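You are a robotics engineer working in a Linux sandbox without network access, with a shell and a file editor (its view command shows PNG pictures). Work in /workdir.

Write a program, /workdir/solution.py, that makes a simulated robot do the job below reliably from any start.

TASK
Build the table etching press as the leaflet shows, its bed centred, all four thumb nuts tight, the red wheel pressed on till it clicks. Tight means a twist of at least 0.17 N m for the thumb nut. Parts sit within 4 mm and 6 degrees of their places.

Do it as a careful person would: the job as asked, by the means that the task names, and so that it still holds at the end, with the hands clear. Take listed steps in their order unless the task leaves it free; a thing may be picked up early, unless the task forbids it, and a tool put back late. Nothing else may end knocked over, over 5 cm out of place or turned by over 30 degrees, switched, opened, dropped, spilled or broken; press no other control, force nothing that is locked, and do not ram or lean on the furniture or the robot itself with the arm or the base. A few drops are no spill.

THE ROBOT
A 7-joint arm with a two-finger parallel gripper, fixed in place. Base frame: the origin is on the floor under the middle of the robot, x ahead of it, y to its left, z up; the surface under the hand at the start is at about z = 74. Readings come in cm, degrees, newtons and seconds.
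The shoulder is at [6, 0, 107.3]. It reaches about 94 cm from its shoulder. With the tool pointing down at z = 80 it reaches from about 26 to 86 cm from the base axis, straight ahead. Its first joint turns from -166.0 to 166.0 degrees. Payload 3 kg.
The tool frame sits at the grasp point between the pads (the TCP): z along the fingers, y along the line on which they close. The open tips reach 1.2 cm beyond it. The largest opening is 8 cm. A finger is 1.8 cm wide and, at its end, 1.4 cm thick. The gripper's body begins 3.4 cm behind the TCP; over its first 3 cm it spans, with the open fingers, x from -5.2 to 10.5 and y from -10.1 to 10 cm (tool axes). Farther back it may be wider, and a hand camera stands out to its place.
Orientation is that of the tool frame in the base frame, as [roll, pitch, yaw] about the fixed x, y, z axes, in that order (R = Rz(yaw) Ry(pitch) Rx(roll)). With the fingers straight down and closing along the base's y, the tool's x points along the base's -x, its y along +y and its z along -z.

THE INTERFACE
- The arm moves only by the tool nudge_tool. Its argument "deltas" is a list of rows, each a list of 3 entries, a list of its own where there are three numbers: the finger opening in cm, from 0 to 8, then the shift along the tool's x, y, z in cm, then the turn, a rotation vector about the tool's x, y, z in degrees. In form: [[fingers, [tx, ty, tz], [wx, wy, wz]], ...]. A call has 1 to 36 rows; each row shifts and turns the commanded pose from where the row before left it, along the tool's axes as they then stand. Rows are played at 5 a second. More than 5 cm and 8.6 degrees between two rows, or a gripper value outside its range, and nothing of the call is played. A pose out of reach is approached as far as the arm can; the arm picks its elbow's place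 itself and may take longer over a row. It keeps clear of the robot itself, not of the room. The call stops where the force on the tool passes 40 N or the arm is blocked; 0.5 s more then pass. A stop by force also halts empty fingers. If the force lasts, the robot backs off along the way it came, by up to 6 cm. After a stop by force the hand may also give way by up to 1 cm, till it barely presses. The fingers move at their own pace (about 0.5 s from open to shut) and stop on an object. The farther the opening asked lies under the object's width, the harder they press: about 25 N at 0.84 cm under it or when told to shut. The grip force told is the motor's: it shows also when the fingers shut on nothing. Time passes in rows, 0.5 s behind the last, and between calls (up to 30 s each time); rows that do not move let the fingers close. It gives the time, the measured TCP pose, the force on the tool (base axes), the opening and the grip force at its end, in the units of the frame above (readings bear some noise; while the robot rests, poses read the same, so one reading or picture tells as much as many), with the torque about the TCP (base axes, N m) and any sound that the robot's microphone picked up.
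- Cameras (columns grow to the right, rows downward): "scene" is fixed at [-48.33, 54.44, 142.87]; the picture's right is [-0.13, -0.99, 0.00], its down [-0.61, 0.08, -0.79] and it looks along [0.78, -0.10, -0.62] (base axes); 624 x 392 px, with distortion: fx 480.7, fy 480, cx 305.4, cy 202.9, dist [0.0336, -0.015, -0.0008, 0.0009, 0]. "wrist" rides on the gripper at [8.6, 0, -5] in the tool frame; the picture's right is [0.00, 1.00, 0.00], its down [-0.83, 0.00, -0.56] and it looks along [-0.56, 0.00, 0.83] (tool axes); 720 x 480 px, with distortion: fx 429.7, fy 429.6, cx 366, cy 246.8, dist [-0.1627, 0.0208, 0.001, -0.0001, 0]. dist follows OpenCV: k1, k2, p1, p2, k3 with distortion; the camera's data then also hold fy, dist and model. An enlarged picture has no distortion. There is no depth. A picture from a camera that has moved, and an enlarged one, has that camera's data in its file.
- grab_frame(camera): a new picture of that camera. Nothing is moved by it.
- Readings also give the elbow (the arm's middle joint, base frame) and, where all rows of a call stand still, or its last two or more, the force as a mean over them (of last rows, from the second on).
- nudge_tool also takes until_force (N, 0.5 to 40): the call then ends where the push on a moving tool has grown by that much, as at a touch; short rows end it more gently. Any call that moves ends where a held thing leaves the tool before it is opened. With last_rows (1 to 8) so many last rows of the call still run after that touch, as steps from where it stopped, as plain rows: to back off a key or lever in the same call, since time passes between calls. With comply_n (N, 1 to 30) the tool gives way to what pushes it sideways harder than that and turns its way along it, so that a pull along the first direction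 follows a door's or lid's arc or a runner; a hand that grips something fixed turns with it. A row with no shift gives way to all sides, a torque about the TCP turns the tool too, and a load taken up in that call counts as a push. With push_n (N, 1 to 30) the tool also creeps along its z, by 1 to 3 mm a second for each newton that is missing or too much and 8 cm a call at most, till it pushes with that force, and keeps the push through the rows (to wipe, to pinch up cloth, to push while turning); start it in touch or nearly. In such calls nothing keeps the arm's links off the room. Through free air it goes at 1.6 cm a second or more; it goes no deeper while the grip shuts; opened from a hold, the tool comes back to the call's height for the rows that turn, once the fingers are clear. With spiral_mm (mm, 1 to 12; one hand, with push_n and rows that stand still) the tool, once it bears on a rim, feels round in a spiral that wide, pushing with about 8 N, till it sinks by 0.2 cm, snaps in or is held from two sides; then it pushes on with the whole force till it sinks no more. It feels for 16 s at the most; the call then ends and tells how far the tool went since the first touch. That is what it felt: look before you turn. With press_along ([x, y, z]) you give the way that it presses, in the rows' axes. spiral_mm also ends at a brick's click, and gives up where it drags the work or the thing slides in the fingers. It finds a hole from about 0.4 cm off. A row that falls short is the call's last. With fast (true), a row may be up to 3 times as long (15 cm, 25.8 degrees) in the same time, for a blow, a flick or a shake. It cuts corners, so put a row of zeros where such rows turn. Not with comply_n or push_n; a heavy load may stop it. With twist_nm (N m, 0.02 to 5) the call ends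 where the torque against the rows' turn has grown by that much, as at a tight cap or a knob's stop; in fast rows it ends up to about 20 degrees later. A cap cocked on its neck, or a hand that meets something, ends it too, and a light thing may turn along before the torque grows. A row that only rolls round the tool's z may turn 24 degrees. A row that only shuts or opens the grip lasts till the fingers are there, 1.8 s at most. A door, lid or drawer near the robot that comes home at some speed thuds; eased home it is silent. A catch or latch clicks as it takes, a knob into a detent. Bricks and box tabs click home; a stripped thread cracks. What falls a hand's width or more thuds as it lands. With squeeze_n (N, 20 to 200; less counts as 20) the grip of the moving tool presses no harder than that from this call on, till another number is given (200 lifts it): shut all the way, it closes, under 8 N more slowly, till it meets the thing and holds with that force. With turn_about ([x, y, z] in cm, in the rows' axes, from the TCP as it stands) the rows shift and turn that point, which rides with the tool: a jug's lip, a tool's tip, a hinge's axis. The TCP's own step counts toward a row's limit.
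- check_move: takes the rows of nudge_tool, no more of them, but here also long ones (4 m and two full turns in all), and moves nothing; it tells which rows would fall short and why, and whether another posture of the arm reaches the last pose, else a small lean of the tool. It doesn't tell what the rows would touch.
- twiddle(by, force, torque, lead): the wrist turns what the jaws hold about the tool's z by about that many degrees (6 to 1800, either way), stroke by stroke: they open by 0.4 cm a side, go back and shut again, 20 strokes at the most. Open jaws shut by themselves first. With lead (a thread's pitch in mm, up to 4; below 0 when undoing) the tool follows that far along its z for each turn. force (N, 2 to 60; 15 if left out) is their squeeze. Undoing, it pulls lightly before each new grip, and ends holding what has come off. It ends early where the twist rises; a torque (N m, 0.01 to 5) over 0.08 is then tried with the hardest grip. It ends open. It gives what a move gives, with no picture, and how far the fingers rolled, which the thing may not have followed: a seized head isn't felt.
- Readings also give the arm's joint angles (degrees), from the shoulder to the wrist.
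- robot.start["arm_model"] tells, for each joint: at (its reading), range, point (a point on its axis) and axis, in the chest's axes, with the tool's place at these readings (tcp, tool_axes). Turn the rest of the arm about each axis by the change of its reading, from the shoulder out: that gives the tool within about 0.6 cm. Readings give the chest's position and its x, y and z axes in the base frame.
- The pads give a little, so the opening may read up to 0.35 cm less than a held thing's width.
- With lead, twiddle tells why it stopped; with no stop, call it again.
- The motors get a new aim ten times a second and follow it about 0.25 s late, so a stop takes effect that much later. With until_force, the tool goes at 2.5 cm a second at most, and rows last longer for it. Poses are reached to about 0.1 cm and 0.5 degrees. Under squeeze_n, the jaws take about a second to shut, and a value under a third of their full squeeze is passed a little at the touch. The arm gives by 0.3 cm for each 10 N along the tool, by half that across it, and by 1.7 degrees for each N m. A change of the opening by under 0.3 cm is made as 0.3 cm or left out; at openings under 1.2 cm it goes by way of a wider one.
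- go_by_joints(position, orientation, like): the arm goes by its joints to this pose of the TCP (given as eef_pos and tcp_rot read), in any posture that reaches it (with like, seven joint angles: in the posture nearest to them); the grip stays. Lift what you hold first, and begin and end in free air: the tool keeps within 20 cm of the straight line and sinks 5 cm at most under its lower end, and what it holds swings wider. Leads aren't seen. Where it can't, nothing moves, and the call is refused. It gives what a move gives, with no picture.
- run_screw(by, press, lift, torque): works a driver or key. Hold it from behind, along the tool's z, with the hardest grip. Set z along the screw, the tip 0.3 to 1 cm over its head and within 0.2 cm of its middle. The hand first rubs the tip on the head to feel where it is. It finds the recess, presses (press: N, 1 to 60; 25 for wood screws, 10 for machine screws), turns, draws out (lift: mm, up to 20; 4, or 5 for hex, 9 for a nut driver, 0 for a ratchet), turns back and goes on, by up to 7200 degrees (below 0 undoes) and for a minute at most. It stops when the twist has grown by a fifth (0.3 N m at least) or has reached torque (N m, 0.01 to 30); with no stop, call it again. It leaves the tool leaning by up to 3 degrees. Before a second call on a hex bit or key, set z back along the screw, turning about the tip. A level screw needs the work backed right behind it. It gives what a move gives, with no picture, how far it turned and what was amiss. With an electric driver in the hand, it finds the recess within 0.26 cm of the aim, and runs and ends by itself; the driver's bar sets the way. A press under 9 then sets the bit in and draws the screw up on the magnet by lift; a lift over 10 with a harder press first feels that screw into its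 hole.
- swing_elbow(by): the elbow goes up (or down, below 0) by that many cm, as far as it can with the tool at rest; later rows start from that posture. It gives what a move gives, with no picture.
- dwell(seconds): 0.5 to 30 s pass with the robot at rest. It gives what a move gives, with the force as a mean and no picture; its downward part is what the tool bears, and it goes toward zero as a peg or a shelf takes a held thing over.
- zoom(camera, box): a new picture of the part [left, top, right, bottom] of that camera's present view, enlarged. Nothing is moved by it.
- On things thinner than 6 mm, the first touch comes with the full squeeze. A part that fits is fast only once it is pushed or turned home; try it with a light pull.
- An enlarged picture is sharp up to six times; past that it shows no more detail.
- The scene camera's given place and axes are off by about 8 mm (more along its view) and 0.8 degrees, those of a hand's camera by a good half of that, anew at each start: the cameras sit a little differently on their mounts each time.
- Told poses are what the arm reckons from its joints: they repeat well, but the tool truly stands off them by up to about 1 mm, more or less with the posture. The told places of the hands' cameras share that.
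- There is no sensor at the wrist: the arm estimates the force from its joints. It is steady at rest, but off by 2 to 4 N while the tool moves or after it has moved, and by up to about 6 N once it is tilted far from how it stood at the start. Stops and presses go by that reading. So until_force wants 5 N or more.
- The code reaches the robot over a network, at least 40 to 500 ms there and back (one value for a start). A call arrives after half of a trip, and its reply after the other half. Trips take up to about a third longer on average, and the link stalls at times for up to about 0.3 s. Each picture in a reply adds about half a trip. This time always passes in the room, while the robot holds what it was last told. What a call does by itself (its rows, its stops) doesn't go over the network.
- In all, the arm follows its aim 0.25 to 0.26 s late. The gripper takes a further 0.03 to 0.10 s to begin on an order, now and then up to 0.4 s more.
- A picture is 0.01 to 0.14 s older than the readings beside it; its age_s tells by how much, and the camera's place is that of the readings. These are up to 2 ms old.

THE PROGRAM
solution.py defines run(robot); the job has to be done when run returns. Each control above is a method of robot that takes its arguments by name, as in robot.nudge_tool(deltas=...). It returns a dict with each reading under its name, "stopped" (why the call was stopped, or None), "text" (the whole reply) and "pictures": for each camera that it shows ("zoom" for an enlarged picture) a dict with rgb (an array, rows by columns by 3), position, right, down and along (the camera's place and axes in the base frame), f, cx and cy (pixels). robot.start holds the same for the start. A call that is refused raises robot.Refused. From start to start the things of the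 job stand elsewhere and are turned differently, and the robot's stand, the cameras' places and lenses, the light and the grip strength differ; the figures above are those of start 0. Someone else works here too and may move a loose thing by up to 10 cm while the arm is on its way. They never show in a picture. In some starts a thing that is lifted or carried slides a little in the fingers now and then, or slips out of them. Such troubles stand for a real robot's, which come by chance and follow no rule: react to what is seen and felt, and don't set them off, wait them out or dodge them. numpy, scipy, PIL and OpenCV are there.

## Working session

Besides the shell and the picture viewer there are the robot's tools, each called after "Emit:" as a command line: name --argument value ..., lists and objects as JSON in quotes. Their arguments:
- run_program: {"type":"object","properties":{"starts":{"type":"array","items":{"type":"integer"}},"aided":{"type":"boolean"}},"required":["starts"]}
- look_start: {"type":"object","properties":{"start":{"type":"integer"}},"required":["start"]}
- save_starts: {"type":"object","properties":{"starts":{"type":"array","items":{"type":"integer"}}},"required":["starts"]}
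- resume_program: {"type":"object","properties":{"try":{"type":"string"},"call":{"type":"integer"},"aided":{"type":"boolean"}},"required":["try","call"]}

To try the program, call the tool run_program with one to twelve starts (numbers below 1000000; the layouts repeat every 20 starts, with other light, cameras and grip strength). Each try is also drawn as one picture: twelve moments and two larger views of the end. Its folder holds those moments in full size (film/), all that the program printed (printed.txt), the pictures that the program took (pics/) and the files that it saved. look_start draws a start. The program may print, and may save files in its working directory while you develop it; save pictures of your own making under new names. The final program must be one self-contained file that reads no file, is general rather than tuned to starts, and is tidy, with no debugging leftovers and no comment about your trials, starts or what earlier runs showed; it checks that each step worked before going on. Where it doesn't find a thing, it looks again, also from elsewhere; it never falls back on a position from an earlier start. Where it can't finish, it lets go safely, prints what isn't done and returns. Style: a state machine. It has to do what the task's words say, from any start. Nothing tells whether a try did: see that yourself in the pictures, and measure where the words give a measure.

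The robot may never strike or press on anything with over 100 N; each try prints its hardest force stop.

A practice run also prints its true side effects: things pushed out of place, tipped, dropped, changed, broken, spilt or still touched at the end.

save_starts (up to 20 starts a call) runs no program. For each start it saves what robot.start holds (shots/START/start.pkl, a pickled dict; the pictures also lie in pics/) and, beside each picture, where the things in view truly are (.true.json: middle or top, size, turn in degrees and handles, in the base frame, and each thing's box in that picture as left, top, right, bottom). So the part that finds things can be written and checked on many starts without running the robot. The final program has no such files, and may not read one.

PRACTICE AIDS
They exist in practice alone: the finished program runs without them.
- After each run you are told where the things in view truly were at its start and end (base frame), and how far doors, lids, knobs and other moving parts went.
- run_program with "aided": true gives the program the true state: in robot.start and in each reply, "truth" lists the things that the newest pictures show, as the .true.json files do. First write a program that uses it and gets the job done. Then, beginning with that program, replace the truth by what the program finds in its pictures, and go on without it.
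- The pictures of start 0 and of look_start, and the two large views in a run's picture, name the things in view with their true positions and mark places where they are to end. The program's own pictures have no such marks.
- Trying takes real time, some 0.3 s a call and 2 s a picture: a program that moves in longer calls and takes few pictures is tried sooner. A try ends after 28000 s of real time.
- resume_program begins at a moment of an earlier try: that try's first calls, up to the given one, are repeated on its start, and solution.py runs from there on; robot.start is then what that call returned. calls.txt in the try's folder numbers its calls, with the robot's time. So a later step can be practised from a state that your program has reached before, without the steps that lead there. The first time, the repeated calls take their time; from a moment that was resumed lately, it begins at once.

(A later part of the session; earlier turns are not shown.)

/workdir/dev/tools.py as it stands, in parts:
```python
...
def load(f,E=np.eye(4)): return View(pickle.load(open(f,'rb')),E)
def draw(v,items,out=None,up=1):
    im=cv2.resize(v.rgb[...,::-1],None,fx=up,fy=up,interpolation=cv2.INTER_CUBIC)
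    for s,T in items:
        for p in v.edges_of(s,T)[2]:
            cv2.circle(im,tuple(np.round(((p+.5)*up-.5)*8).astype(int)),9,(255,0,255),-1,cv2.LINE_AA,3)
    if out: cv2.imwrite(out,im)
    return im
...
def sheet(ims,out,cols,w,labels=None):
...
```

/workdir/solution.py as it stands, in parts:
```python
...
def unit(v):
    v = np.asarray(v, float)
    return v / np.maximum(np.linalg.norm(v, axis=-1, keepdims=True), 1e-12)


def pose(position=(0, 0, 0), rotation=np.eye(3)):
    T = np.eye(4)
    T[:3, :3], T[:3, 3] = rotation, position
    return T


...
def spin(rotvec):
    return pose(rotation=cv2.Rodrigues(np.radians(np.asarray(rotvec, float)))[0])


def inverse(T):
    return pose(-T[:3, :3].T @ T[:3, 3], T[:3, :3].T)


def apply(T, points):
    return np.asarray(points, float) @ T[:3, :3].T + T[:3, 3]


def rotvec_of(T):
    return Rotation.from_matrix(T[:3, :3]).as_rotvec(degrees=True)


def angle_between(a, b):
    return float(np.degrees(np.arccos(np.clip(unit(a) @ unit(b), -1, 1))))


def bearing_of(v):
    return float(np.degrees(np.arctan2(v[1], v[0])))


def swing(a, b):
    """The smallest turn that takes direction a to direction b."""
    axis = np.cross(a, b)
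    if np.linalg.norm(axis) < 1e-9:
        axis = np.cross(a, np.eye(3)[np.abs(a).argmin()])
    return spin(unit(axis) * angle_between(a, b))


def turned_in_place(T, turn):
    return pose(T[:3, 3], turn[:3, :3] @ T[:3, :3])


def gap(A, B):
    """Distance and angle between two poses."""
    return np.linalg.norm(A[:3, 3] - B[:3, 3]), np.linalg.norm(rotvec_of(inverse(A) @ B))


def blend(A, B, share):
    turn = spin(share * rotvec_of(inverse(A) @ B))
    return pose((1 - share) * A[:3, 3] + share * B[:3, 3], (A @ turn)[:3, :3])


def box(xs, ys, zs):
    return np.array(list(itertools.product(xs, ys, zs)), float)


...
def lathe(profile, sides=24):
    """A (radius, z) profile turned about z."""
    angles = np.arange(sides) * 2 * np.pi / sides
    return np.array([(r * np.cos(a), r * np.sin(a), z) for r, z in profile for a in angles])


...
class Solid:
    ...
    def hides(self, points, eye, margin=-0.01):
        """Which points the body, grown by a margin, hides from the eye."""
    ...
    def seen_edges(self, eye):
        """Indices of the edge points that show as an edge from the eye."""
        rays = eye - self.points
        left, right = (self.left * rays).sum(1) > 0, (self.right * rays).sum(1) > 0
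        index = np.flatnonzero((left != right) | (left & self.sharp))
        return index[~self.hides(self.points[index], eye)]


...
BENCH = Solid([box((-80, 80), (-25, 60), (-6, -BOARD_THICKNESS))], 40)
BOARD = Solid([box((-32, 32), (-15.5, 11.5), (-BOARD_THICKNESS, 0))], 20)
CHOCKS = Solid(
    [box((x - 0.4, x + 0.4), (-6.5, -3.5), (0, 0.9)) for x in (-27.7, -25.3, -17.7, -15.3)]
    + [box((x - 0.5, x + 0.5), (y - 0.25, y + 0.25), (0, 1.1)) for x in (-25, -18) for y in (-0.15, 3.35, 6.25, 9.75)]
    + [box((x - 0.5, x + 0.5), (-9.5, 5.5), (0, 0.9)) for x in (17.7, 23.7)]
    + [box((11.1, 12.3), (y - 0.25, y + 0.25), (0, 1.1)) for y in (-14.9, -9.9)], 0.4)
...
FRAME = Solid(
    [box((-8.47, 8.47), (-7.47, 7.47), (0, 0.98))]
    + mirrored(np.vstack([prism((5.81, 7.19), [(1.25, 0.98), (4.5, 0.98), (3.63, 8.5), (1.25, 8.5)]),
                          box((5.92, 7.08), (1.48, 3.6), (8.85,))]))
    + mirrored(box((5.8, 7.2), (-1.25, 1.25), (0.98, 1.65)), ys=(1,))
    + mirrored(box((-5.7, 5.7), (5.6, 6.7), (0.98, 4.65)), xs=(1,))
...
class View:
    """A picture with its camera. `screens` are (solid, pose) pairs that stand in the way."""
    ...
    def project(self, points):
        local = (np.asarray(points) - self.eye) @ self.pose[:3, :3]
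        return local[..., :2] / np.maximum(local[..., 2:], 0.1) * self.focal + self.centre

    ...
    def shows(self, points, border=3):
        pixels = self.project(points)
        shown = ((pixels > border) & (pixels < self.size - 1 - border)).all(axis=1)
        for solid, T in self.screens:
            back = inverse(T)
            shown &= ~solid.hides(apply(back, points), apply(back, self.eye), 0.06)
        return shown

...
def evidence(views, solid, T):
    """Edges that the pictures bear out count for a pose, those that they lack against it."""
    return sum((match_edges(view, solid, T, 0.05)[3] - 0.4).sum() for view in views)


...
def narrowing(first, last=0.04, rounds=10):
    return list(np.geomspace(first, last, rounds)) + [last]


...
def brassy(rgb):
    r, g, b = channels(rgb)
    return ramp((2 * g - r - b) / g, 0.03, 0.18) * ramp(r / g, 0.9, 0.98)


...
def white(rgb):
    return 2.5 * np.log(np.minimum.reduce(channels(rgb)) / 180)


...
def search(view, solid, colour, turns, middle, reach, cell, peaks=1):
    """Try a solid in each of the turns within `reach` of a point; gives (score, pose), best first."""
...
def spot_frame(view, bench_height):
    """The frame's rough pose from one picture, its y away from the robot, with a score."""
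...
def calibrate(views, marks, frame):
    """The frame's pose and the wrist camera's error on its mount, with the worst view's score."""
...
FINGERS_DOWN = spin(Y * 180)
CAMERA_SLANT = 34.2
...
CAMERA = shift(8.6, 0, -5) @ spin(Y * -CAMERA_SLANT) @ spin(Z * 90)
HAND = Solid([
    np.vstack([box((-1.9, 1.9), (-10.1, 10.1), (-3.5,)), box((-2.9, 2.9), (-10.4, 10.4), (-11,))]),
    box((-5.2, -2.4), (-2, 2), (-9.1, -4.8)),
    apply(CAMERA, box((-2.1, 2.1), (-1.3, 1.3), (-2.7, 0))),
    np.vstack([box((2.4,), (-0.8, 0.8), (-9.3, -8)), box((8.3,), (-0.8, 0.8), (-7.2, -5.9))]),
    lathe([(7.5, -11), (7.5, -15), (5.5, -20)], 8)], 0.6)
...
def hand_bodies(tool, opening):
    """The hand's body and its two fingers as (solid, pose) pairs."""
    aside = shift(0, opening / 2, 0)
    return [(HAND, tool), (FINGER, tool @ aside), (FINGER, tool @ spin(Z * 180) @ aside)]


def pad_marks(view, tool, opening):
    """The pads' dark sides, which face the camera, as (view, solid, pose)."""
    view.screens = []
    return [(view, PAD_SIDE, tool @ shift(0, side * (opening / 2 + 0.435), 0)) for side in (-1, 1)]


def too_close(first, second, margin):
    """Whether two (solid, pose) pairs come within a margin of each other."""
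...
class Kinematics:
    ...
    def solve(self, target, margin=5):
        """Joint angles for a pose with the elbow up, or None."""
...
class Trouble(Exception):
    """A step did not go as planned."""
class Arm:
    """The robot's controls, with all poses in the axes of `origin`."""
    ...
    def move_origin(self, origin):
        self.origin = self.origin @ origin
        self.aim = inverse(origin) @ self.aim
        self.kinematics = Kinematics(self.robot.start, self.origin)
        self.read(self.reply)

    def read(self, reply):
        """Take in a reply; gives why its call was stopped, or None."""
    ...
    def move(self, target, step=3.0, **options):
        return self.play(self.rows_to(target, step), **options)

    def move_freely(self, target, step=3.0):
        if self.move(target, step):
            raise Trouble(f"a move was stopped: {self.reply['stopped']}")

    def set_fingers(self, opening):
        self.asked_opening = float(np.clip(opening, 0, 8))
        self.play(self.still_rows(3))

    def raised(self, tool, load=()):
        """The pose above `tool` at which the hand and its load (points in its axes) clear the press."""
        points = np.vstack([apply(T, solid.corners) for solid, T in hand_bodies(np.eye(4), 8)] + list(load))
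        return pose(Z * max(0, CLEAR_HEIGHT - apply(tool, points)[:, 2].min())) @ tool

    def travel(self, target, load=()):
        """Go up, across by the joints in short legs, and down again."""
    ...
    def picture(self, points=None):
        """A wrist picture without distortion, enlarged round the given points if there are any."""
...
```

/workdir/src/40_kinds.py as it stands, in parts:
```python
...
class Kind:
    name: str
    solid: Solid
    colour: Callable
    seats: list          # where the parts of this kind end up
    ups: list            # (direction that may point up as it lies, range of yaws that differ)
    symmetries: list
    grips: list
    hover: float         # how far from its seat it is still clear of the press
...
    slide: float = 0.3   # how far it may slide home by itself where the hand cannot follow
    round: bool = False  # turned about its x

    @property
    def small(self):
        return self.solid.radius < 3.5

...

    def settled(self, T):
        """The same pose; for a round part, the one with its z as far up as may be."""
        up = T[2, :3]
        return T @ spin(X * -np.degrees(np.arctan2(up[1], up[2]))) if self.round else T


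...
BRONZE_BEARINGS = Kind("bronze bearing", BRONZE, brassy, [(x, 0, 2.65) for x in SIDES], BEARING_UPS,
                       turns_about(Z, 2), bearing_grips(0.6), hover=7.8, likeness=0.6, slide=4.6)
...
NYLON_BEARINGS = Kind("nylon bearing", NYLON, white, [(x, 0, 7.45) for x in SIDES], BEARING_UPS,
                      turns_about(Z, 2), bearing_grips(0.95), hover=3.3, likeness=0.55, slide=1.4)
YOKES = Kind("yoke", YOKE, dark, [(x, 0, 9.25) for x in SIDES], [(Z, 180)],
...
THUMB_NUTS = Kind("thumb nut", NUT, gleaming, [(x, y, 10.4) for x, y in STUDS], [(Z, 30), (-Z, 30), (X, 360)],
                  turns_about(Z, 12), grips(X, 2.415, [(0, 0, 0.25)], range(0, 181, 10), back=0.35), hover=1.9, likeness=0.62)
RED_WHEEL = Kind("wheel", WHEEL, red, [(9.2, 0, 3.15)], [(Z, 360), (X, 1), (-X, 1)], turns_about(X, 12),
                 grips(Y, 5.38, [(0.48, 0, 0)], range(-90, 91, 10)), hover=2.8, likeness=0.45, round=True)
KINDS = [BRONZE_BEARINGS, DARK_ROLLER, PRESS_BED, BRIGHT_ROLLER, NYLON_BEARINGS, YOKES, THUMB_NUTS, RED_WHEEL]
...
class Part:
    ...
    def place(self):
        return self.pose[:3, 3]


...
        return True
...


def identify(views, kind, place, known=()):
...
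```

```bash
cd /workdir && python3 - <<'EOF'
p='src/40_kinds.py'; s=open(p).read()
i=s.index('    def lying('); j=s.index('    def settled(')
s=s[:i]+'''    def rests(self):
        """For each way in which it may lie, the turns in which it may then be found."""
        return [[spin(Z * yaw) @ swing(up, Z) for yaw in range(0, span, 15 if self.small else 4)]
                for up, span in self.ups]

'''+s[j:]
i=s.index('def identify(')
s=s[:i]+'''def colour_fits(view, kind, T):
    """Whether the part is as brassy in the picture as its kind; a nut may also glare white."""
    points = apply(T, 0.8 * kind.solid.skin)
    x, y = np.round(view.project(points[view.shows(points)])).astype(int).T
    if kind is THUMB_NUTS or not len(x):
        return True
    return (brassy(view.rgb[None, y, x]).mean() > 0.4) == (kind is BRONZE_BEARINGS)


def identify(views, kind, place, known=()):
    """The pose of a part near a place that best explains the views, or None if the last one lacks it."""
    solid, guesses, groups = kind.solid, list(known), kind.rests()
    if kind.small:
        groups += [[spin(22 * axis) @ turn for turn in group for axis in lathe([(1, 0)], 6)] for group in groups]
    for view, group in itertools.product(views[-2:], groups):
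        found = search(view, solid, kind.colour, group, place, 1.6, 0.1 if kind.small else 0.15)
        guesses += [fit_pose([view], solid, T, narrowing(0.25, 0.06, 6))[0] for _, T in found[:3]]
    fits = [fit_pose(views, solid, T, narrowing(0.25, 0.05, 7))[0] for T in guesses]
    best = kind.settled(max(fits, key=lambda T: evidence(views, solid, T)))
    return best if likeness(views[-1], solid, best) > kind.likeness and colour_fits(views[-1], kind, best) else None


'''
s=s.replace('''    slide: float''','''    likeness: float      # the least likeness that a picture of it has
    slide: float''')
for h,l in (('7.8',.6),('7.0, round',.45),('7.0)',.45),('3.2',.45),('3.3',.55),('2.7',.55),('1.9',.62),('2.8',.45)):
    a=h[:3]; s=s.replace('hover='+h,'hover=%s, likeness=%s'%(a,l)+h[3:])
open(p,'w').write(s)
EOF
cat > src/50_bench.py <<'EOF'
# ---------------------------------------------------------------------------
# What lies where on the bench, and looking for it
# ---------------------------------------------------------------------------

FIXTURES = [(solid, np.eye(4)) for solid in (BENCH, BOARD, CHOCKS, FRAME)]


def trespass(tool):
    """How far the hand reaches towards the leaflet behind the board or the cloths beside it."""
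    x, y, z = apply(tool, HAND.corners).T
    cloths = np.minimum.reduce([np.abs(x) - 35, y - 3, 5 - z])
    return max((y - 15 - 0.3 * z).max(), cloths.max(), 0)


def viewpoint(point, distance, bearing, slant):
    """The tool's pose from which the camera looks at a point along a bearing, so far off straight down."""
    camera_at_point = pose(point) @ spin(Z * bearing) @ spin(Y * (CAMERA_SLANT - slant)) @ FINGERS_DOWN
    return camera_at_point @ pose(-apply(CAMERA, Z * distance))


def around(points, margin):
    return (np.reshape(points, (-1, 1, 3)) + margin * np.vstack([np.eye(3), -np.eye(3)])).reshape(-1, 3)


class Bench:
    def __init__(self, arm):
        self.arm = arm
        self.parts = []

    def bodies(self, but=None):
        return FIXTURES + [part.body for part in self.parts if part is not but]

    def blocks(self, bodies, margin, but=None):
        return any(too_close(body, other, margin) for other in self.bodies(but) for body in bodies)

    def missing(self, kind):
        return len(kind.seats) - sum(part.kind is kind for part in self.parts)

    def picture_of(self, part, margin=1.5):
        view = self.arm.picture(around(apply(part.pose, part.kind.solid.corners), margin))
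        view.screens += self.screens_near(part)
        return view

    def screens_near(self, part):
        return [(solid, T) for solid, T in self.bodies(part)[3:]
                if gap(T, part.pose)[0] < 1.5 * solid.radius + part.kind.solid.radius + 2]

    def go_to_first(self, tools):
        for tool in tools:
            if (trespass(tool) == 0 and self.arm.kinematics.solve(tool) is not None
                    and not self.blocks(hand_bodies(tool, self.arm.opening), 1.5)):
                return self.arm.travel(tool)
        raise Trouble("no viewpoint is in reach")

    def face(self, point, distance, bearing, slant):
        """Aim the camera at a point, as nearly in the given way as the arm can."""
        changes = sorted(itertools.product((0, 20, -20, 40, -40), (0, 10, -10, 20, 30)), key=np.linalg.norm)
        self.go_to_first(viewpoint(point, distance, bearing + turn, slant + tilt) for turn, tilt in changes)

    def look_at(self, part, margin=2.5):
        """A picture of a part from where it is least hidden, and from another side than the last one."""
        solid, screens = part.kind.solid, self.screens_near(part)
        outward = bearing_of(part.place - self.arm.kinematics.points[0])
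        choices = []
        for turn, slant in itertools.product(range(-135, 136, 27), (10, 22, 34, 46)):
            tool = viewpoint(part.place, 21 + 0.7 * solid.radius, outward + turn, slant)
            eye = (tool @ CAMERA)[:3, 3]
            points = apply(part.pose, solid.points[solid.seen_edges(apply(inverse(part.pose), eye))[::4]])
            hidden = np.zeros(len(points), bool)
            for screen, T in screens:
                hidden |= screen.hides(apply(inverse(T), points), apply(inverse(T), eye))
            apart = min([angle_between(eye - part.place, view.eye - part.place) for view in part.views[-2:]] + [45])
            choices.append((3 * hidden.mean() - apart / 30 + abs(turn) / 200 + abs(slant - 25) / 60, tool))
        self.go_to_first(tool for _, tool in sorted(choices, key=lambda choice: choice[0]))
        return self.picture_of(part, margin)

    def survey(self, bearing):
        """Look over the bench along a bearing for all parts that are missing."""
        tiles = []
        for x in (-32, 0, 32):
            self.face((x, -3, 0), 42, bearing, 10)
            view = self.arm.picture()
            tiles += [(view, np.array([x + dx, y, 1.2])) for dx in (-8, 8) for y in (-14, 6)]
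        for kind in sorted(KINDS, key=lambda kind: -kind.solid.radius):
            if self.missing(kind):
                self.follow_up(kind, [hit for view, middle in tiles for hit in search(
                    view, kind.solid, kind.colour, sum(kind.rests(), []), middle, 10.5, 0.2, peaks=3)])

    def follow_up(self, kind, hits):
        """Take a close look at the best hits till all parts of a kind are found."""
        tried = []
        for score, T in sorted(hits, key=lambda hit: -hit[0]):
            if score < 0.45 or not self.missing(kind) or len(tried) > len(kind.seats) + 3:
                break
            if any(gap(T, other)[0] < 2 for other in tried) or self.taken(T[:3, 3]):
                continue
            tried.append(T)
            part = Part(kind, T, [])
            part.views.append(self.look_at(part))
            part.pose = identify(part.views, kind, T[:3, 3])
            if part.pose is not None and not self.taken(part.place):
                self.parts.append(part)

    def taken(self, place):
        """Whether the frame or a known part stands at a place."""
        column = np.array([(place[0], place[1], z) for z in np.arange(-0.5, 3, 0.5)])
        return any(solid.distance(apply(inverse(T), column)).min() < 0.4 for solid, T in self.bodies()[3:])


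EOF
cat > src/60_plans.py <<'EOF'
# ---------------------------------------------------------------------------
# Planning: how to take a part, how to bring it to its seat, and where to put it down
# ---------------------------------------------------------------------------

RUN_UP = 7.0
RELEASE = 0.5


def lean_of(tool):
    return angle_between(tool[:3, 2], -Z)


def awkwardness(tool):
    roll = abs(90 - angle_between(tool[:3, 1], Z))
    return lean_of(tool) / 40 + roll / 40 + trespass(tool)


def entry_of(kind):
    """The way out of a part's seat."""
    return X if kind is RED_WHEEL else Z


@dataclass
class Pick:
    tool: np.ndarray
    width: float
    opening: float
    held: np.ndarray     # the part's pose in the tool's axes


@dataclass
class Fit:
    seated: np.ndarray   # the part's pose at the end
    short: float         # how far from there it has to be let go


class Planner:
    def __init__(self, bench):
        self.bench = bench

    def reaches(self, *tools):
        return all(self.bench.arm.kinematics.solve(tool) is not None for tool in tools)

    def fit(self, part, seat, held, width):
        """How a part that is held in a given way gets to its seat, or None."""
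        kind, entry = part.kind, entry_of(part.kind)
        wanted = unit((-1, 0, -1)) if kind is RED_WHEEL else -Z
        most = 8 if kind is THUMB_NUTS else 25
        choices = [pose(seat) @ symmetry for symmetry in kind.symmetries]
        inward = unit(self.bench.arm.kinematics.points[0] * (1, 1, 0))
        for seated in sorted(choices, key=lambda seated: -(seated @ inverse(held))[:3, 0] @ inward):
            tool = seated @ inverse(held)
            if angle_between(tool[:3, 2], wanted) > most:
                continue
            for short in np.arange(0, kind.slide + 0.01, 0.15):
                last = pose(short * entry) @ tool
                if not self.bench.blocks(hand_bodies(last, width + RELEASE), 0.12, part):
                    if self.reaches(last, pose(kind.hover * entry) @ tool):
                        return Fit(seated, short)
                    break
        return None

    def picks(self, part):
        """All ways to take a part, the handiest first, not yet checked for room."""
        choices = []
        for symmetry, grip in itertools.product(part.kind.symmetries, part.kind.grips):
            held = inverse(symmetry @ grip.tool)
            tool = part.pose @ inverse(held)
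            closing = tool[:3, 1]
            if tool[2, 2] > -0.45 or tool[2, 0] < -0.6 or abs(closing[2]) > 0.6:
                continue
            levelled = turned_in_place(tool, swing(closing, closing * (1, 1, 0)))
            slope = gap(tool, levelled)[1]
            for share, lift in itertools.product((0, 0.5, 1) if slope > 5 else (1,), (0, 0.25)):
                eased = pose(lift * Z) @ blend(tool, levelled, share)
                cost = grip.cost + awkwardness(eased) + share * slope / 12 + 2 * lift + lean_of(inverse(held)) / 40
                for spare, extra in ((1.6, 0), (0.7, 0.5)):
                    choices.append((cost + extra, Pick(eased, grip.width, grip.width + spare, held)))
        outward = unit((part.place - self.bench.arm.kinematics.points[0]) * (1, 1, 0))
        return [pick for _, pick in sorted(choices, key=lambda c: c[0] + 0.3 * c[1].tool[:3, 0] @ outward)]

    def has_room(self, part, tool, opening):
        way = [tool @ pose(-back * Z) for back in (0, 1, 2.5, 4.5, RUN_UP)] + [pose(up * Z) @ tool for up in (1.5, 4)]
        for step in way:
            hand, *fingers = hand_bodies(step, opening)
            if self.bench.blocks([hand], 0.3, part) or self.bench.blocks(fingers, 0.08, part):
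                return False
        return self.reaches(tool, way[4], self.bench.arm.raised(way[4]))

    def pick_to_fit(self, part, seat):
        """A way to take a part in which it can go straight to its seat, or None."""
        fits = {}
        for pick in self.picks(part):
            key = pick.held.tobytes()
            if key not in fits:
                fits[key] = self.fit(part, seat, pick.held, pick.width)
            if fits[key] and self.has_room(part, pick.tool, pick.opening):
                return pick
        return None


EOF
cat > src/70_job.py <<'EOF'
# ---------------------------------------------------------------------------
# The job, as a state machine: each state is a method that gives the next one
# ---------------------------------------------------------------------------

BENCH_HEIGHT = 74.0


class Job:
    def __init__(self, robot):
        self.robot = robot
        self.arm = Arm(robot)
        self.bench = Bench(self.arm)
        self.planner = Planner(self.bench)
        self.steps = [(kind, seat) for kind in KINDS for seat in kind.seats]
        self.part = self.pick = self.held = None

    def find_press(self):
        arm = self.arm
        score, frame = spot_frame(View(self.robot.start["pictures"]["scene"]), BENCH_HEIGHT)
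        arm.move_origin(frame)
        self.bench.face((0, 0, 4), 34, 90, 15)
        view = arm.picture()
        arm.move_origin(search(view, FRAME, green, [spin(Z * yaw) for yaw in range(-15, 16, 2)], np.zeros(3), 8, 0.3)[0][1])
        views = []
        for bearing, slant, distance in ((90, 5, 24), (160, 34, 23), (90, 48, 28), (20, 34, 23)):
            self.bench.face((0, 0, 6), distance, bearing, slant)
            views.append(arm.picture(around((0, 0, 6), 9.5)))
        marks = []
        for opening in (8, 1.5):
            arm.set_fingers(opening)
            view = arm.picture(apply(arm.pose, box((-1.5, 1.5), (-opening / 2 - 2, opening / 2 + 2), (-1.5, 2))))
            marks += pad_marks(view, arm.pose, arm.opening)
        frame, arm.mount_error, score = calibrate(views, marks, np.eye(4))
        print("calibrated", score)
        arm.move_origin(frame)
        return self.survey

    def survey(self):
        self.bench.survey(90)
        return self.choose

    def choose(self):
        if not self.steps:
            return None
        kind, seat = self.steps[0]
        loose = [part for part in self.bench.parts if part.kind is kind and part.seat is None]
        if not loose:
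            return self.survey
        self.part = min(loose, key=lambda part: self.planner.pick_to_fit(part, seat) is None)
        return self.locate

    def lose_part(self):
        print(f"The {self.part.kind.name} is not where it was; looking for it.")
        self.bench.parts.remove(self.part)
        self.part = self.held = None
        return self.survey

    def locate(self):
        part = self.part
        part.views = part.views[-1:] + [self.bench.look_at(part)]
        found = identify(part.views, part.kind, part.place, [part.pose])
        if found is None:
            return self.lose_part()
        part.pose = found
        return self.take

    def measure_again(self):
        part = self.part
        part.views = part.views[-2:] + [self.bench.picture_of(part)]
        found, _ = fit_pose(part.views, part.kind.solid, part.pose, narrowing(0.2))
        found = part.kind.settled(found)
        if likeness(part.views[-1], part.kind.solid, found) < 0.7 * part.kind.likeness:
            return False
        self.pick.tool = pose(((found - part.pose) @ inverse(self.pick.held))[:3, 3]) @ self.pick.tool
        part.pose = found
        return True

    def take(self):
        arm, part = self.arm, self.part
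        self.pick = pick = self.planner.pick_to_fit(part, self.steps[0][1])
        if pick is None:
            raise Trouble("no grip")
        arm.set_fingers(pick.opening)
        arm.travel(pick.tool @ pose(-RUN_UP * Z))
        if not self.measure_again():
            return self.lose_part()
        if arm.move(pick.tool, 1.0, until_force=9):
            raise Trouble("the fingers met something")
        if not self.measure_again():
            return self.lose_part()
        self.held = inverse(arm.pose) @ part.pose
        arm.set_fingers(0)
        if abs(arm.opening - pick.width + 0.15) > 0.4:
            raise Trouble("the fingers missed")
        arm.move_freely(pose(4 * Z) @ arm.aim, 1.0)
        self.measure_held()
        return self.fit

    def measure_held(self):
        arm, part = self.arm, self.part
        part.pose = arm.pose @ self.held
        view = self.bench.picture_of(part)
        part.pose, score = fit_pose([view], part.kind.solid, part.pose, narrowing(0.3, 0.03), ((0.5, 0.2, 0.5), (5, 20, 5)), arm.pose[:3, :3])
        part.pose = part.kind.settled(part.pose)
        self.held = inverse(arm.pose) @ part.pose
        return score

    def fit(self):
        arm, part = self.arm, self.part
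        kind, seat = self.steps[0]
        entry = entry_of(kind)
        plan = self.planner.fit(part, seat, self.held, self.pick.width)
        if plan is None:
            raise Trouble("no fit")
        arm.travel(pose((kind.hover + 0.5) * entry) @ plan.seated @ inverse(self.held), [apply(self.held, kind.solid.corners)])
        self.measure_held()
        view = arm.picture()
        view.screens += [other.body for other in self.bench.parts]
        frame, score = fit_pose([view], FRAME, np.eye(4), narrowing(0.12), (0.1, 0.05))
        print("frame at hover", frame[:3, 3].round(2), round(score, 2))
        plan = self.planner.fit(part, seat, self.held, self.pick.width)
        tool = pose(frame[:3, 3]) @ plan.seated @ inverse(self.held)
        arm.move_freely(pose(kind.hover * entry) @ tool, 1.0)
        stopped = arm.move(pose((plan.short or -0.3) * entry) @ tool, 0.25, until_force=7)
        left = (arm.pose - tool)[:3, 3] @ entry
        print("inserted", stopped, "left", round(left, 2), "short", plan.short, arm.force.round(1))
        self.measure_held()
        if kind is THUMB_NUTS:
            for _ in range(5):
                reply = self.robot.twiddle(by=1800, lead=1.0, torque=0.25)
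                arm.read(reply)
                print(reply["text"])
                arm.picture()
                if reply["stopped"]:
                    break
        if kind is RED_WHEEL:
            arm.move(pose(-1.0 * entry) @ tool, 0.15, until_force=30)
            print(arm.reply["text"])
            self.measure_held()
        arm.set_fingers(self.pick.width + RELEASE)
        arm.move_freely(arm.aim @ pose(-4 * Z), 1.0)
        self.held = None
        part.pose, part.views = plan.seated, []
        return self.check

    def check(self):
        part = self.part
        for _ in range(2):
            part.views.append(self.bench.look_at(part))
        found, score = fit_pose(part.views, part.kind.solid, part.pose, narrowing(0.3))
        print("check", part.kind.name, found[:3, 3].round(2), rotvec_of(found @ inverse(part.pose)).round(1), round(score, 2))
        part.seat = self.steps.pop(0)[1]
        return self.choose


def run(robot):
    job = Job(robot)
    state = job.find_press
    while state:
        state = state()
EOF
cat > dev/hook.py <<'EOF'


# --- dev only: logging, overlays, state snapshots
import pickle as _pk, time as _tm, os as _os, traceback as _tb, copy as _cp
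np.set_printoptions(precision=2,suppress=True,linewidth=170)
_N=dict(calls=0,pic=0,t0=_tm.time()); _META=[]
class _Proxy:
    def __init__(s,r): s._r=r; s.start=r.start; s.Refused=r.Refused
    def __getattr__(s,n):
        if n.startswith('__'): raise AttributeError(n)
        f=getattr(s._r,n)
        def g(**k):
            _N['calls']+=1
            r=f(**k)
            if 'time_s' in r: _N['t']=r['time_s']
            snd=[l for l in r.get('text','').split('\n') if 'sound' in l.lower() or 'heard' in l.lower()]
            if r.get('stopped') or snd: print('   [call %d %s] stop: %s %s'%(_N['calls'],n,r.get('stopped'),snd or ''))
            return r
        return g
_pic=Arm.picture
def _picture(s,points=None):
    v=_pic(s,points); _N['pic']+=1; v.n=_N['pic']; v.tool=s.pose; v.opening=s.opening; v.E=s.mount_error; v.state=_N.get('state'); v.call=_N['calls']; v.drawn=[]
    _META.append(v); return v
Arm.picture=_picture
def _vstate(v):
    d=dict(v.__dict__); d.pop('tone'); rgb=d.pop('rgb')
    if 'jpg' not in d: d['jpg']=v.jpg=cv2.imencode('.jpg',rgb,[cv2.IMWRITE_JPEG_QUALITY,97,cv2.IMWRITE_JPEG_SAMPLING_FACTOR,cv2.IMWRITE_JPEG_SAMPLING_FACTOR_444])[1]
    return d
def _vmake(d):
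    v=View.__new__(View); v.__dict__.update(d); v.rgb=cv2.imdecode(d['jpg'],1); v.tone=np.log(cv2.GaussianBlur(v.rgb.astype(np.float32),(0,0),0.8)+40); return v
_G={k:v for k,v in list(globals().items()) if isinstance(v,(Solid,Kind))}; _GI={id(v):k for k,v in _G.items()}
def _flat(o,memo):
    if id(o) in _GI: return ('@g',_GI[id(o)])
    if isinstance(o,View): return ('@v',_flat(_vstate(o),memo))
    if isinstance(o,(Part,Pick,Fit)): return ('@o',type(o).__name__,id(o),_flat(o.__dict__,memo))
    if isinstance(o,dict): return ('@d',type(o),[(_flat(k,memo),_flat(v,memo)) for k,v in o.items()])
    if type(o) in (list,tuple): return type(o)(_flat(x,memo) for x in o)
    return o
def _unflat(o,memo):
    if type(o) is tuple and o and isinstance(o[0],str):
        if o[0]=='@g': return _G[o[1]]
        if o[0]=='@v': return _vmake(_unflat(o[1],memo))
        if o[0]=='@d': return o[1]({_unflat(k,memo):_unflat(v,memo) for k,v in o[2]})
        if o[0]=='@o':
            if o[2] not in memo:
                c=globals()[o[1]]; x=memo[o[2]]=c.__new__(c); x.__dict__.update(_unflat(o[3],memo))
            return memo[o[2]]
    if type(o) in (list,tuple): return type(o)(_unflat(x,memo) for x in o)
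    return o
def _pp(T): return '%s r%s'%(T[:3,3].round(2),rotvec_of(T).round(1))
def _wrap(name):
    f=getattr(Job,name)
    def g(s,*a,**k):
        _N['state']=name; _N['n']=_N.get('n',0)+1
        if _N['n']>_LIMIT: raise SystemExit('dev: too many states')
        print('== %s call %d pic %d t=%.0f real=%.0f %s'%(name,_N['calls'],_N['pic'],_N.get('t',0),_tm.time()-_N['t0'],(s.part.kind.name+' '+str(s.part.place)+' tilt %.0f'%angle_between(s.part.pose[:3,2],Z)) if s.part and name!='choose' else ''))
        if name in('choose','fit','survey'):
            st={k:v for k,v in s.__dict__.items() if k not in('robot','arm','bench','planner')}
            ar={k:v for k,v in s.arm.__dict__.items() if k not in('robot','kinematics','reply')}
            start={k:v for k,v in s.robot.start.items() if k!='pictures'}
            _pk.dump(_flat((name,st,ar,s.bench.parts,start,_N['pic']),{}),open('state_%04d.pkl'%_N['calls'],'wb'))
        return f(s,*a,**k)
    g.__name__=name; setattr(Job,name,g)
_LIMIT=220
for _n in ('find_press','survey','choose','locate','take','carry','fit','check','set_down','tighten','press_home','press_wheel','inspect','finish','recover','give_up'):
    if hasattr(Job,_n): _wrap(_n)
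_fit=fit_pose
def fit_pose(views,solid,T,*a,**k):
    r=_fit(views,solid,T,*a,**k)
    for v in views:
        if hasattr(v,'drawn'): v.drawn=[d for d in v.drawn if d[0] is not solid]+[(solid,r[0])]
    return r
_id=identify
def identify(views,kind,place,*a,**k):
    T=_id(views,kind,place,*a,**k); v=views[-1]
    if T is None: print('   identify pic',v.n,kind.name,np.array(place),'NONE %.2f'%_N.get('like',0))
    else:
        for w in views: w.drawn=[(kind.solid,T)]
        print('   identify pic',v.n,kind.name,T[:3,3],'tilt %.0f'%angle_between(T[:3,2],Z),np.array([likeness(w,kind.solid,T) for w in views]))
    return T
_lk=likeness
def likeness(v,solid,T):
    _N['like']=r=_lk(v,solid,T); v.drawn=[d for d in getattr(v,'drawn',[]) if d[0] is not solid]+[(solid,T)]; return r
def _log(name):
    f=getattr(Job,name)
    def g(s,*a,**k):
        p=s.part; P=p.pose; H=s.held; r=f(s,*a,**k)
        if name=='measure_held' and s.held is not None: print('   held pic',_N['pic'],r if isinstance(r,(bool,np.bool_)) else np.round(r,2),'like %.2f'%_N.get('like',0),'at',s.held[:3,3],'moved',(s.held-H)[:3,3],rotvec_of(s.held@inverse(H)).round(1),'open %.2f'%s.arm.opening,'grip',s.arm.reply['grip_force'])
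        else: print('  ',name,'pic',_N['pic'],r,'like %.2f'%_N.get('like',0),(p.pose-P)[:3,3],rotvec_of(p.pose@inverse(P)).round(1))
        return r
    setattr(Job,name,g)
_log('measure_again');_log('measure_held')
_run=run
_RESUME=None
def run(robot):
    robot=_Proxy(robot)
    if _RESUME:
        name,st,ar,parts,start,_N['pic']=_unflat(_pk.load(open(_RESUME,'rb')),{}); now=robot.start; robot.start=start; _N['calls']=int(_RESUME[-8:-4])
        def init(s,robot):
            s.robot=robot; s.arm=Arm.__new__(Arm); s.arm.__dict__.update(ar); s.arm.robot=robot; s.arm.reply=now if 'eef_pos' in now else robot._r.dwell(seconds=0.5); s.arm.move_origin(np.eye(4))
            s.bench=Bench(s.arm); s.bench.parts=parts; s.planner=Planner(s.bench); s.__dict__.update(st); s.find_press=getattr(s,name)
        Job.__init__=init
    try: _run(robot)
    except BaseException: print(_tb.format_exc()[-900:])
    print('END calls',_N['calls'],'pics',_N['pic'],'t',_N.get('t'),'real %.0f'%(_tm.time()-_N['t0']))
    _pk.dump(_flat(_META,{}),open('views.pkl','wb'))
EOF
cat > dev/build.sh <<'EOF'
#!/bin/bash
# build.sh [final | RESUME_PKL]
cd /workdir
if [ "$1" = final ]; then cat src/[0-8]*.py > solution.py
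else cat src/[0-8]*.py dev/hook.py > solution.py; [ -n "$1" ] && echo "_RESUME='$(realpath $1)'" >> solution.py; fi
python3 -c "exec(open('solution.py').read())" && wc -l solution.py
EOF
cat > dev/show.py <<'EOF'
"show.py RUNDIR cols width picnumbers... -> my/a.jpg (overlays)"
exec(open('/workdir/dev/tools.py').read()); exec(open('/workdir/dev/hook.py').read())
def views(d): return {v.n:v for v in _unflat(pickle.load(open(glob.glob(f'/workdir/runs/{d}*')[0]+'/views.pkl' if not d.count('_') else f'/workdir/runs/{d}/views.pkl','rb')),{})}
if sys.argv[0].endswith('show.py'):
    V=views(sys.argv[1]); ns=[]
    for a in sys.argv[4:]:
        a=list(map(int,a.split('-'))); ns+=[n for n in range(a[0],a[-1]+1) if n in V]
    sheet([draw(V[n],V[n].drawn) for n in ns],'/workdir/my/a.jpg',int(sys.argv[2]),int(sys.argv[3]),[f'{n} {V[n].state} c{V[n].call}' for n in ns])
EOF
chmod +x dev/build.sh; dev/build.sh
```

```text
1336 solution.py
```

Emit:
run_program --starts '[2]'

```text
start 2: the program ran to its end; ended at 189 s after 112 calls; force stops 0; side effects: none; picture: runs/009_start2/film.png
truly, at the start (base frame, cm): bronze lower bearing middle [14.6, 61.1, 75.0], turned -127.0 degrees; nylon upper bearing middle [16.8, 47.5, 75.2], turned 65.0 degrees; black yoke middle [24.0, 58.7, 76.2], turned 45.0 degrees; bronze lower bearing middle [17.1, 65.7, 75.0], turned -54.0 degrees; nylon upper bearing middle [48.5, 58.4, 75.8], turned 134.0 degrees; black yoke middle [31.1, 51.6, 76.2], turned 45.0 degrees; dark drive roller middle [37.5, 63.6, 76.5], turned -135.0 degrees; bright top roller middle [32.2, 59.8, 76.5], turned -134.0 degrees; press bed middle [59.4, 27.6, 77.1], turned -45.0 degrees; thumb nut middle [57.1, 7.7, 74.7], turned -100.0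 degrees; thumb nut middle [68.1, 22.4, 75.6], turned 101.0 degrees; thumb nut middle [63.5, 13.2, 74.7], turned -90.0 degrees; thumb nut middle [75.8, 26.1, 74.9], turned -129.0 degrees; red hand wheel middle [45.5, 26.8, 77.5], turned 45.0 degrees; table press frame middle [46.3, 43.5, 80.4], turned -45.0 degrees; table press board middle [44.9, 42.1, 75.0], turned -45.0 degrees
truly, at the end (base frame, cm): nylon upper bearing middle [16.8, 47.5, 75.2], turned 65.0 degrees; black yoke middle [24.0, 58.7, 76.2], turned 45.0 degrees; bronze lower bearing middle [15.1, 64.5, 75.0], turned -72.0 degrees; black yoke middle [31.1, 51.6, 76.2], turned 45.0 degrees; dark drive roller middle [37.5, 63.6, 76.5], turned -135.0 degrees; bright top roller middle [32.2, 59.7, 76.5], turned -134.0 degrees; press bed middle [59.4, 27.6, 77.1], turned -45.0 degrees; thumb nut middle [57.1, 7.7, 74.7], turned -100.0 degrees; thumb nut middle [68.1, 22.4, 75.6], turned 101.0 degrees; thumb nut middle [63.5, 13.2, 74.7], turned -90.0 degrees; red hand wheel middle [45.5, 26.8, 77.5], turned 45.0 degrees; yellow t-shirt middle [23.7, 87.4, 77.2], its own corners (two of the hem, then the upper outer ends) [[30.7, 82.5, 74.2], [24.0, 86.6, 74.1], [27.2, 97.8, 74.1], [22.5, 78.2, 74.1]], the middle of its top edge [19.3, 95.7, 74.2], 21% lying open; table press frame middle [46.3, 43.5, 80.4], turned -45.0 degrees; table press board middle [44.9, 42.1, 75.0], turned -45.0 degrees; table etching press leaflet middle [60.0, 69.5, 87.3], turned -40.0 degrees
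eal=148 bronze bearing [-35.05 -10.05   3.91] tilt 1
   held pic 32 0.73 like 0.81 at [ 1.17 -0.03  1.08] moved [ 0.03  0.01 -0.02] [-0.3 -0.4 -0.3] open 2.01 grip 41.9
frame at hover [-0.1   0.    0.05] 0.57
   [call 90 nudge_tool] stop: stopped in row 8: the force on the tool changed by as much as was asked; the commanded pose now lies on the row's line, as far along as the tool got 
inserted stopped in row 8: the force on the tool changed by as much as was asked; the commanded pose now lies on the row's line, as far along as the tool got left 6.35 short 3.75 [0.2 4.2 0.3]
   held pic 34 0.76 like 0.81 at [ 1.18 -0.02  1.08] moved [0. 0. 0.] [-0.2  0.4 -0.1] open 2.01 grip 41.5
== check call 93 pic 34 t=151 real=172 bronze bearing [-6.5   0.    2.65] tilt 0
check bronze bearing [-6.59 -0.06  2.81] [ 0.1 -0.1 -0.7] 0.76
== choose call 97 pic 36 t=159 real=178 
== locate call 97 pic 36 t=159 real=178 bronze bearing [-36.41  -4.89  -0.16] tilt 0
   identify pic 37 bronze bearing [-36.33  -5.     0.08] tilt 1 [0.78 0.77]
== take call 101 pic 37 t=168 real=186 bronze bearing [-36.33  -5.     0.08] tilt 1
   measure_again pic 38 True like 0.81 [-0.01  0.01  0.03] [-0.1 -0.   0.1]
   measure_again pic 39 True like 0.66 [ 0.01  0.01 -0.  ] [-0.  -0.1 -0.2]
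   held pic 40 0.15 like 0.66 at [-1.32  0.04  0.91] moved [ 0.02  0.   -0.02] [-0.  -1.9  0. ] open 0.65 grip 0.0
== fit call 111 pic 40 t=188 real=200 bronze bearing [-36.32  -4.98   4.2 ] tilt 1
   [call 112 nudge_tool] stop: stopped in row 1: the held thing left the tool; the commanded pose is now the measured one 
Traceback (most recent call last):
  File "solution.py", line 1333, in run
    try: _run(robot)
         ~~~~^^^^^^^
  File "solution.py", line 1230, in run
    state = state()
  File "solution.py", line 1292, in g
    return f(s,*a,**k)
  File "solution.py", line 1185, in fit
    arm.travel(pose((kind.hover + 0.5) * entry) @ plan.seated @ inverse(self.held), [apply(self.held, kind.solid.corners)])
    ~~~~~~~~~~^^^^^^^^^^^^^^^^^^^^^^^^^^^^^^^^^^^^^^^^^^^^^^^^^^^^^^^^^^^^^^^^^^^^^^^^^^^^^^^^^^^^^^^^^^^^^^^^^^^^^^^^^^^^^
  File "solution.py", line 710, in travel
    self.move_freely(start)
    ~~~~~~~~~~~~~~~~^^^^^^^
  File "solution.py", line 695, in move_freely
    raise Trouble(f"a move was stopped: {self.reply['stopped']}")
<run_path>.Trouble: a move was stopped: stopped in row 1: the held thing left the tool; the commanded pose is now the measured one

END calls 112 pics 40 t 188.7 real 201
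```

```bash
cd /workdir; head -40 runs/009_start2/printed.txt | cut -c1-200; python3 dev/show.py 009_start2 4 480 29-40
```

```text
== find_press call 0 pic 0 t=0 real=0 
calibrated 0.5141918758805295
== survey call 14 pic 7 t=18 real=19 
   identify pic 11 bed [20.55 -1.86  1.82] tilt 2 [0.6]
   identify pic 12 dark roller [-21.58   8.14   1.18] tilt 0 [0.71]
   identify pic 13 bright roller [-21.61   1.64   1.18] tilt 1 [0.68]
   identify pic 14 yoke [-16.57  -4.83   0.85] tilt 2 [0.88]
   identify pic 15 yoke [-26.6   -4.83   0.82] tilt 3 [0.88]
   identify pic 16 wheel [ 11.21 -12.41   2.74] tilt 2 [0.6]
   identify pic 17 nylon bearing [-23.74 -18.03   0.26] tilt 0 [0.82]
   identify pic 18 nylon bearing [-41.   13.6   1.2] NONE 0.27
   identify pic 19 nylon bearing [-20.4  13.6   1.2] NONE 0.21
   identify pic 20 nylon bearing [-9.05 12.14  0.65] tilt 20 [0.86]
   identify pic 21 bronze bearing [-35.    -9.92  -0.17] tilt 0 [0.86]
   identify pic 22 bronze bearing [-36.41  -4.89  -0.16] tilt 0 [0.84]
   identify pic 23 thumb nut [ 32.89 -17.69  -0.18] tilt 1 [0.79]
   identify pic 24 thumb nut [33.62 -9.27 -0.24] tilt 1 [0.77]
   identify pic 25 thumb nut [ 13.  -11.2   1.2] NONE 0.25
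   identify pic 26 thumb nut [39.51  9.26  1.3 ] tilt 105 [0.62]
   identify pic 27 thumb nut [30.3   0.53  0.69] tilt 0 [0.64]
== choose call 67 pic 27 t=111 real=123 
== locate call 67 pic 27 t=111 real=124 bronze bearing [-35.    -9.92  -0.17] tilt 0
   identify pic 28 bronze bearing [-34.94 -10.01   0.1 ] tilt 0 [0.83 0.79]
== take call 72 pic 28 t=119 real=132 bronze bearing [-34.94 -10.01   0.1 ] tilt 0
   measure_again pic 29 True like 0.84 [-0. -0. -0.] [ 0.2 -0.  -0.1]
   measure_again pic 30 True like 0.81 [-0.03 -0.02 -0.09] [-0.  -0.4  0. ]
   held pic 31 0.76 like 0.81 at [ 1.15 -0.03  1.1 ] moved [-0.15 -0.01  0.14] [ 0.3 -0.1 -0.5] open 2.01 grip 42.1
== fit call 82 pic 31 t=136 real=148 bronze bearing [-35.05 -10.05   3.91] tilt 1
   held pic 32 0.73 like 0.81 at [ 1.17 -0.03  1.08] moved [ 0.03  0.01 -0.02] [-0.3 -0.4 -0.3] open 2.01 grip 41.9
frame at hover [-0.1   0.    0.05] 0.57
   [call 90 nudge_tool] stop: stopped in row 8: the force on the tool changed by as much as was asked; the commanded pose now lies on the row's line, as far along as the tool got 
inserted stopped in row 8: the force on the tool changed by as much as was asked; the commanded pose now lies on the row's line, as far along as the tool got left 6.35 short 3.75 [0.2 4.2 0.3]
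   held pic 34 0.76 like 0.81 at [ 1.18 -0.02  1.08] moved [0. 0. 0.] [-0.2  0.4 -0.1] open 2.01 grip 41.5
== check call 93 pic 34 t=151 real=172 bronze bearing [-6.5   0.    2.65] tilt 0
check bronze bearing [-6.59 -0.06  2.81] [ 0.1 -0.1 -0.7] 0.76
== choose call 97 pic 36 t=159 real=178 
== locate call 97 pic 36 t=159 real=178 bronze bearing [-36.41  -4.89  -0.16] tilt 0
   identify pic 37 bronze bearing [-36.33  -5.     0.08] tilt 1 [0.78 0.77]
== take call 101 pic 37 t=168 real=186 bronze bearing [-36.33  -5.     0.08] tilt 1
   measure_again pic 38 True like 0.81 [-0.01  0.01  0.03] [-0.1 -0.   0.1]
```

View /workdir/my/a.jpg

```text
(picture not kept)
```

```bash
cd /workdir && python3 - <<'EOF'
p='src/50_bench.py'; s=open(p).read()
i=s.index('    def survey(')
s=s[:i]+'''    def survey(self, stations, bearing, thorough):
        """Look round each station, along a bearing, for all parts that are missing."""
        tiles = []
        for x, y in stations:
            self.face((x, y, 0), 42, bearing, 10)
            view = self.arm.picture()
            tiles += [(view, np.array([x + dx, y + dy, 1.2])) for dx in (-8, 8) for dy in (-11, 9)]
        for kind in sorted(KINDS, key=lambda kind: -kind.solid.radius):
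            if self.missing(kind):
                hits = [(score, T, view.eye) for view, middle in tiles for score, T in search(
                    view, kind.solid, kind.colour, sum(kind.rests(), []), middle, 10.5, 0.2, peaks=3)]
                self.follow_up(kind, sorted(hits, key=lambda hit: -hit[0]), thorough)

    def follow_up(self, kind, hits, thorough):
        """Take a close look at the best hits till all parts of a kind are found."""
        passed, looks = [], len(kind.seats) + 3
        for score, T, eye in hits:
            if score < 0.4 or not looks or not self.missing(kind):
                break
            if any(np.linalg.norm(T[:3, 3] - place) < 2 for place in passed):
                continue
            passed.append(T[:3, 3])
            part = Part(kind, pose(self.in_front(T[:3, 3], eye), T[:3, :3]), [])
            if self.is_known(part) or (part.place[2] > T[2, 3] and not thorough):
                continue
            looks -= 1
            part.views.append(self.look_at(part))
            part.pose = identify(part.views, kind, part.place)
            if part.pose is not None and not self.is_known(part):
                self.parts.append(part)

    def clearance(self, points):
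        return np.min([solid.distance(apply(inverse(T), points)) for solid, T in self.bodies()[3:]], axis=0)

    def in_front(self, place, eye):
        """A place, drawn towards the eye till it is in front of the frame and the known parts."""
        line = place + np.arange(0, 14, 0.25)[:, None] * unit(eye - place)
        inside = np.flatnonzero(self.clearance(line[:-4]) < 0)
        return line[inside.max() + 4] if len(inside) else place

    def is_known(self, part):
        beside = [np.linalg.norm((other.place - part.place)[:2]) for other in self.parts if other.kind.small]
        return min(beside, default=9) < 1.5 or self.clearance(part.place[None])[0] < 0.1


'''
open(p,'w').write(s)
p='src/40_kinds.py'; s=open(p).read()
s=s.replace('likeness=0.62','likeness=0.55')
open(p,'w').write(s)
p='src/60_plans.py'; s=open(p).read()
s=s.replace("+ lean_of(inverse(held)) / 40\n","+ lean_of(inverse(held)) / 40\n                cost += 0.8 * (part.kind.small and held[0, 3] < -0.5)\n")
open(p,'w').write(s)
p='src/70_job.py'; s=open(p).read()
s=s.replace('''        self.bench.survey(90)
''','''        stations = [(x, -3) for x in (-32, 0, 32)] if self.lost_at is None else [self.lost_at]
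        self.bench.survey(stations, 90, self.lost_at is not None)
        self.lost_at = None
''').replace("self.part = self.pick = self.held = None","self.part = self.pick = self.held = self.lost_at = None")
s=s.replace('''        self.bench.parts.remove(self.part)
''','''        self.lost_at = self.part.place[:2] if self.held is None else self.arm.pose[:2, 3]
        self.bench.parts.remove(self.part)
''')
s=s.replace('until_force=7','until_force=14')
s=s.replace('''

def run(robot):''','''
    def recover(self):
        self.arm.set_fingers(self.pick.opening)
        return self.lose_part()


def run(robot):''').replace('''        state = state()
''','''        try:
            state = state()
        except Trouble as trouble:
            print(trouble)
            state = job.recover
''')
open(p,'w').write(s)
p='dev/hook.py'; s=open(p).read()
s=s.replace("s.__dict__.update(st);","s.__dict__.update({**_DEFAULTS,**st});").replace("_RESUME=None","_RESUME=None; _DEFAULTS=dict(lost_at=None)").replace('_LIMIT=220','_LIMIT=90')
open(p,'w').write(s)
EOF
ls runs/009_start2; dev/build.sh runs/009_start2/state_0097.pkl; sed -n '95,100p' runs/009_start2/calls.txt | cut -c1-150; python3 dev/show.py 009_start2 4 400 11-16 26 27
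```

```text
calls.txt
film
film.png
pics
printed.txt
solution.py
state_0014.pkl
state_0067.pkl
state_0082.pkl
state_0097.pkl
state_0111.pkl
views.pkl
1361 solution.py
95 154.3 s zoom
96 159.3 s go_by_joints
97 159.6 s zoom
98 163.3 s go_by_joints
99 166.8 s go_by_joints
100 167.8 s nudge_tool
```

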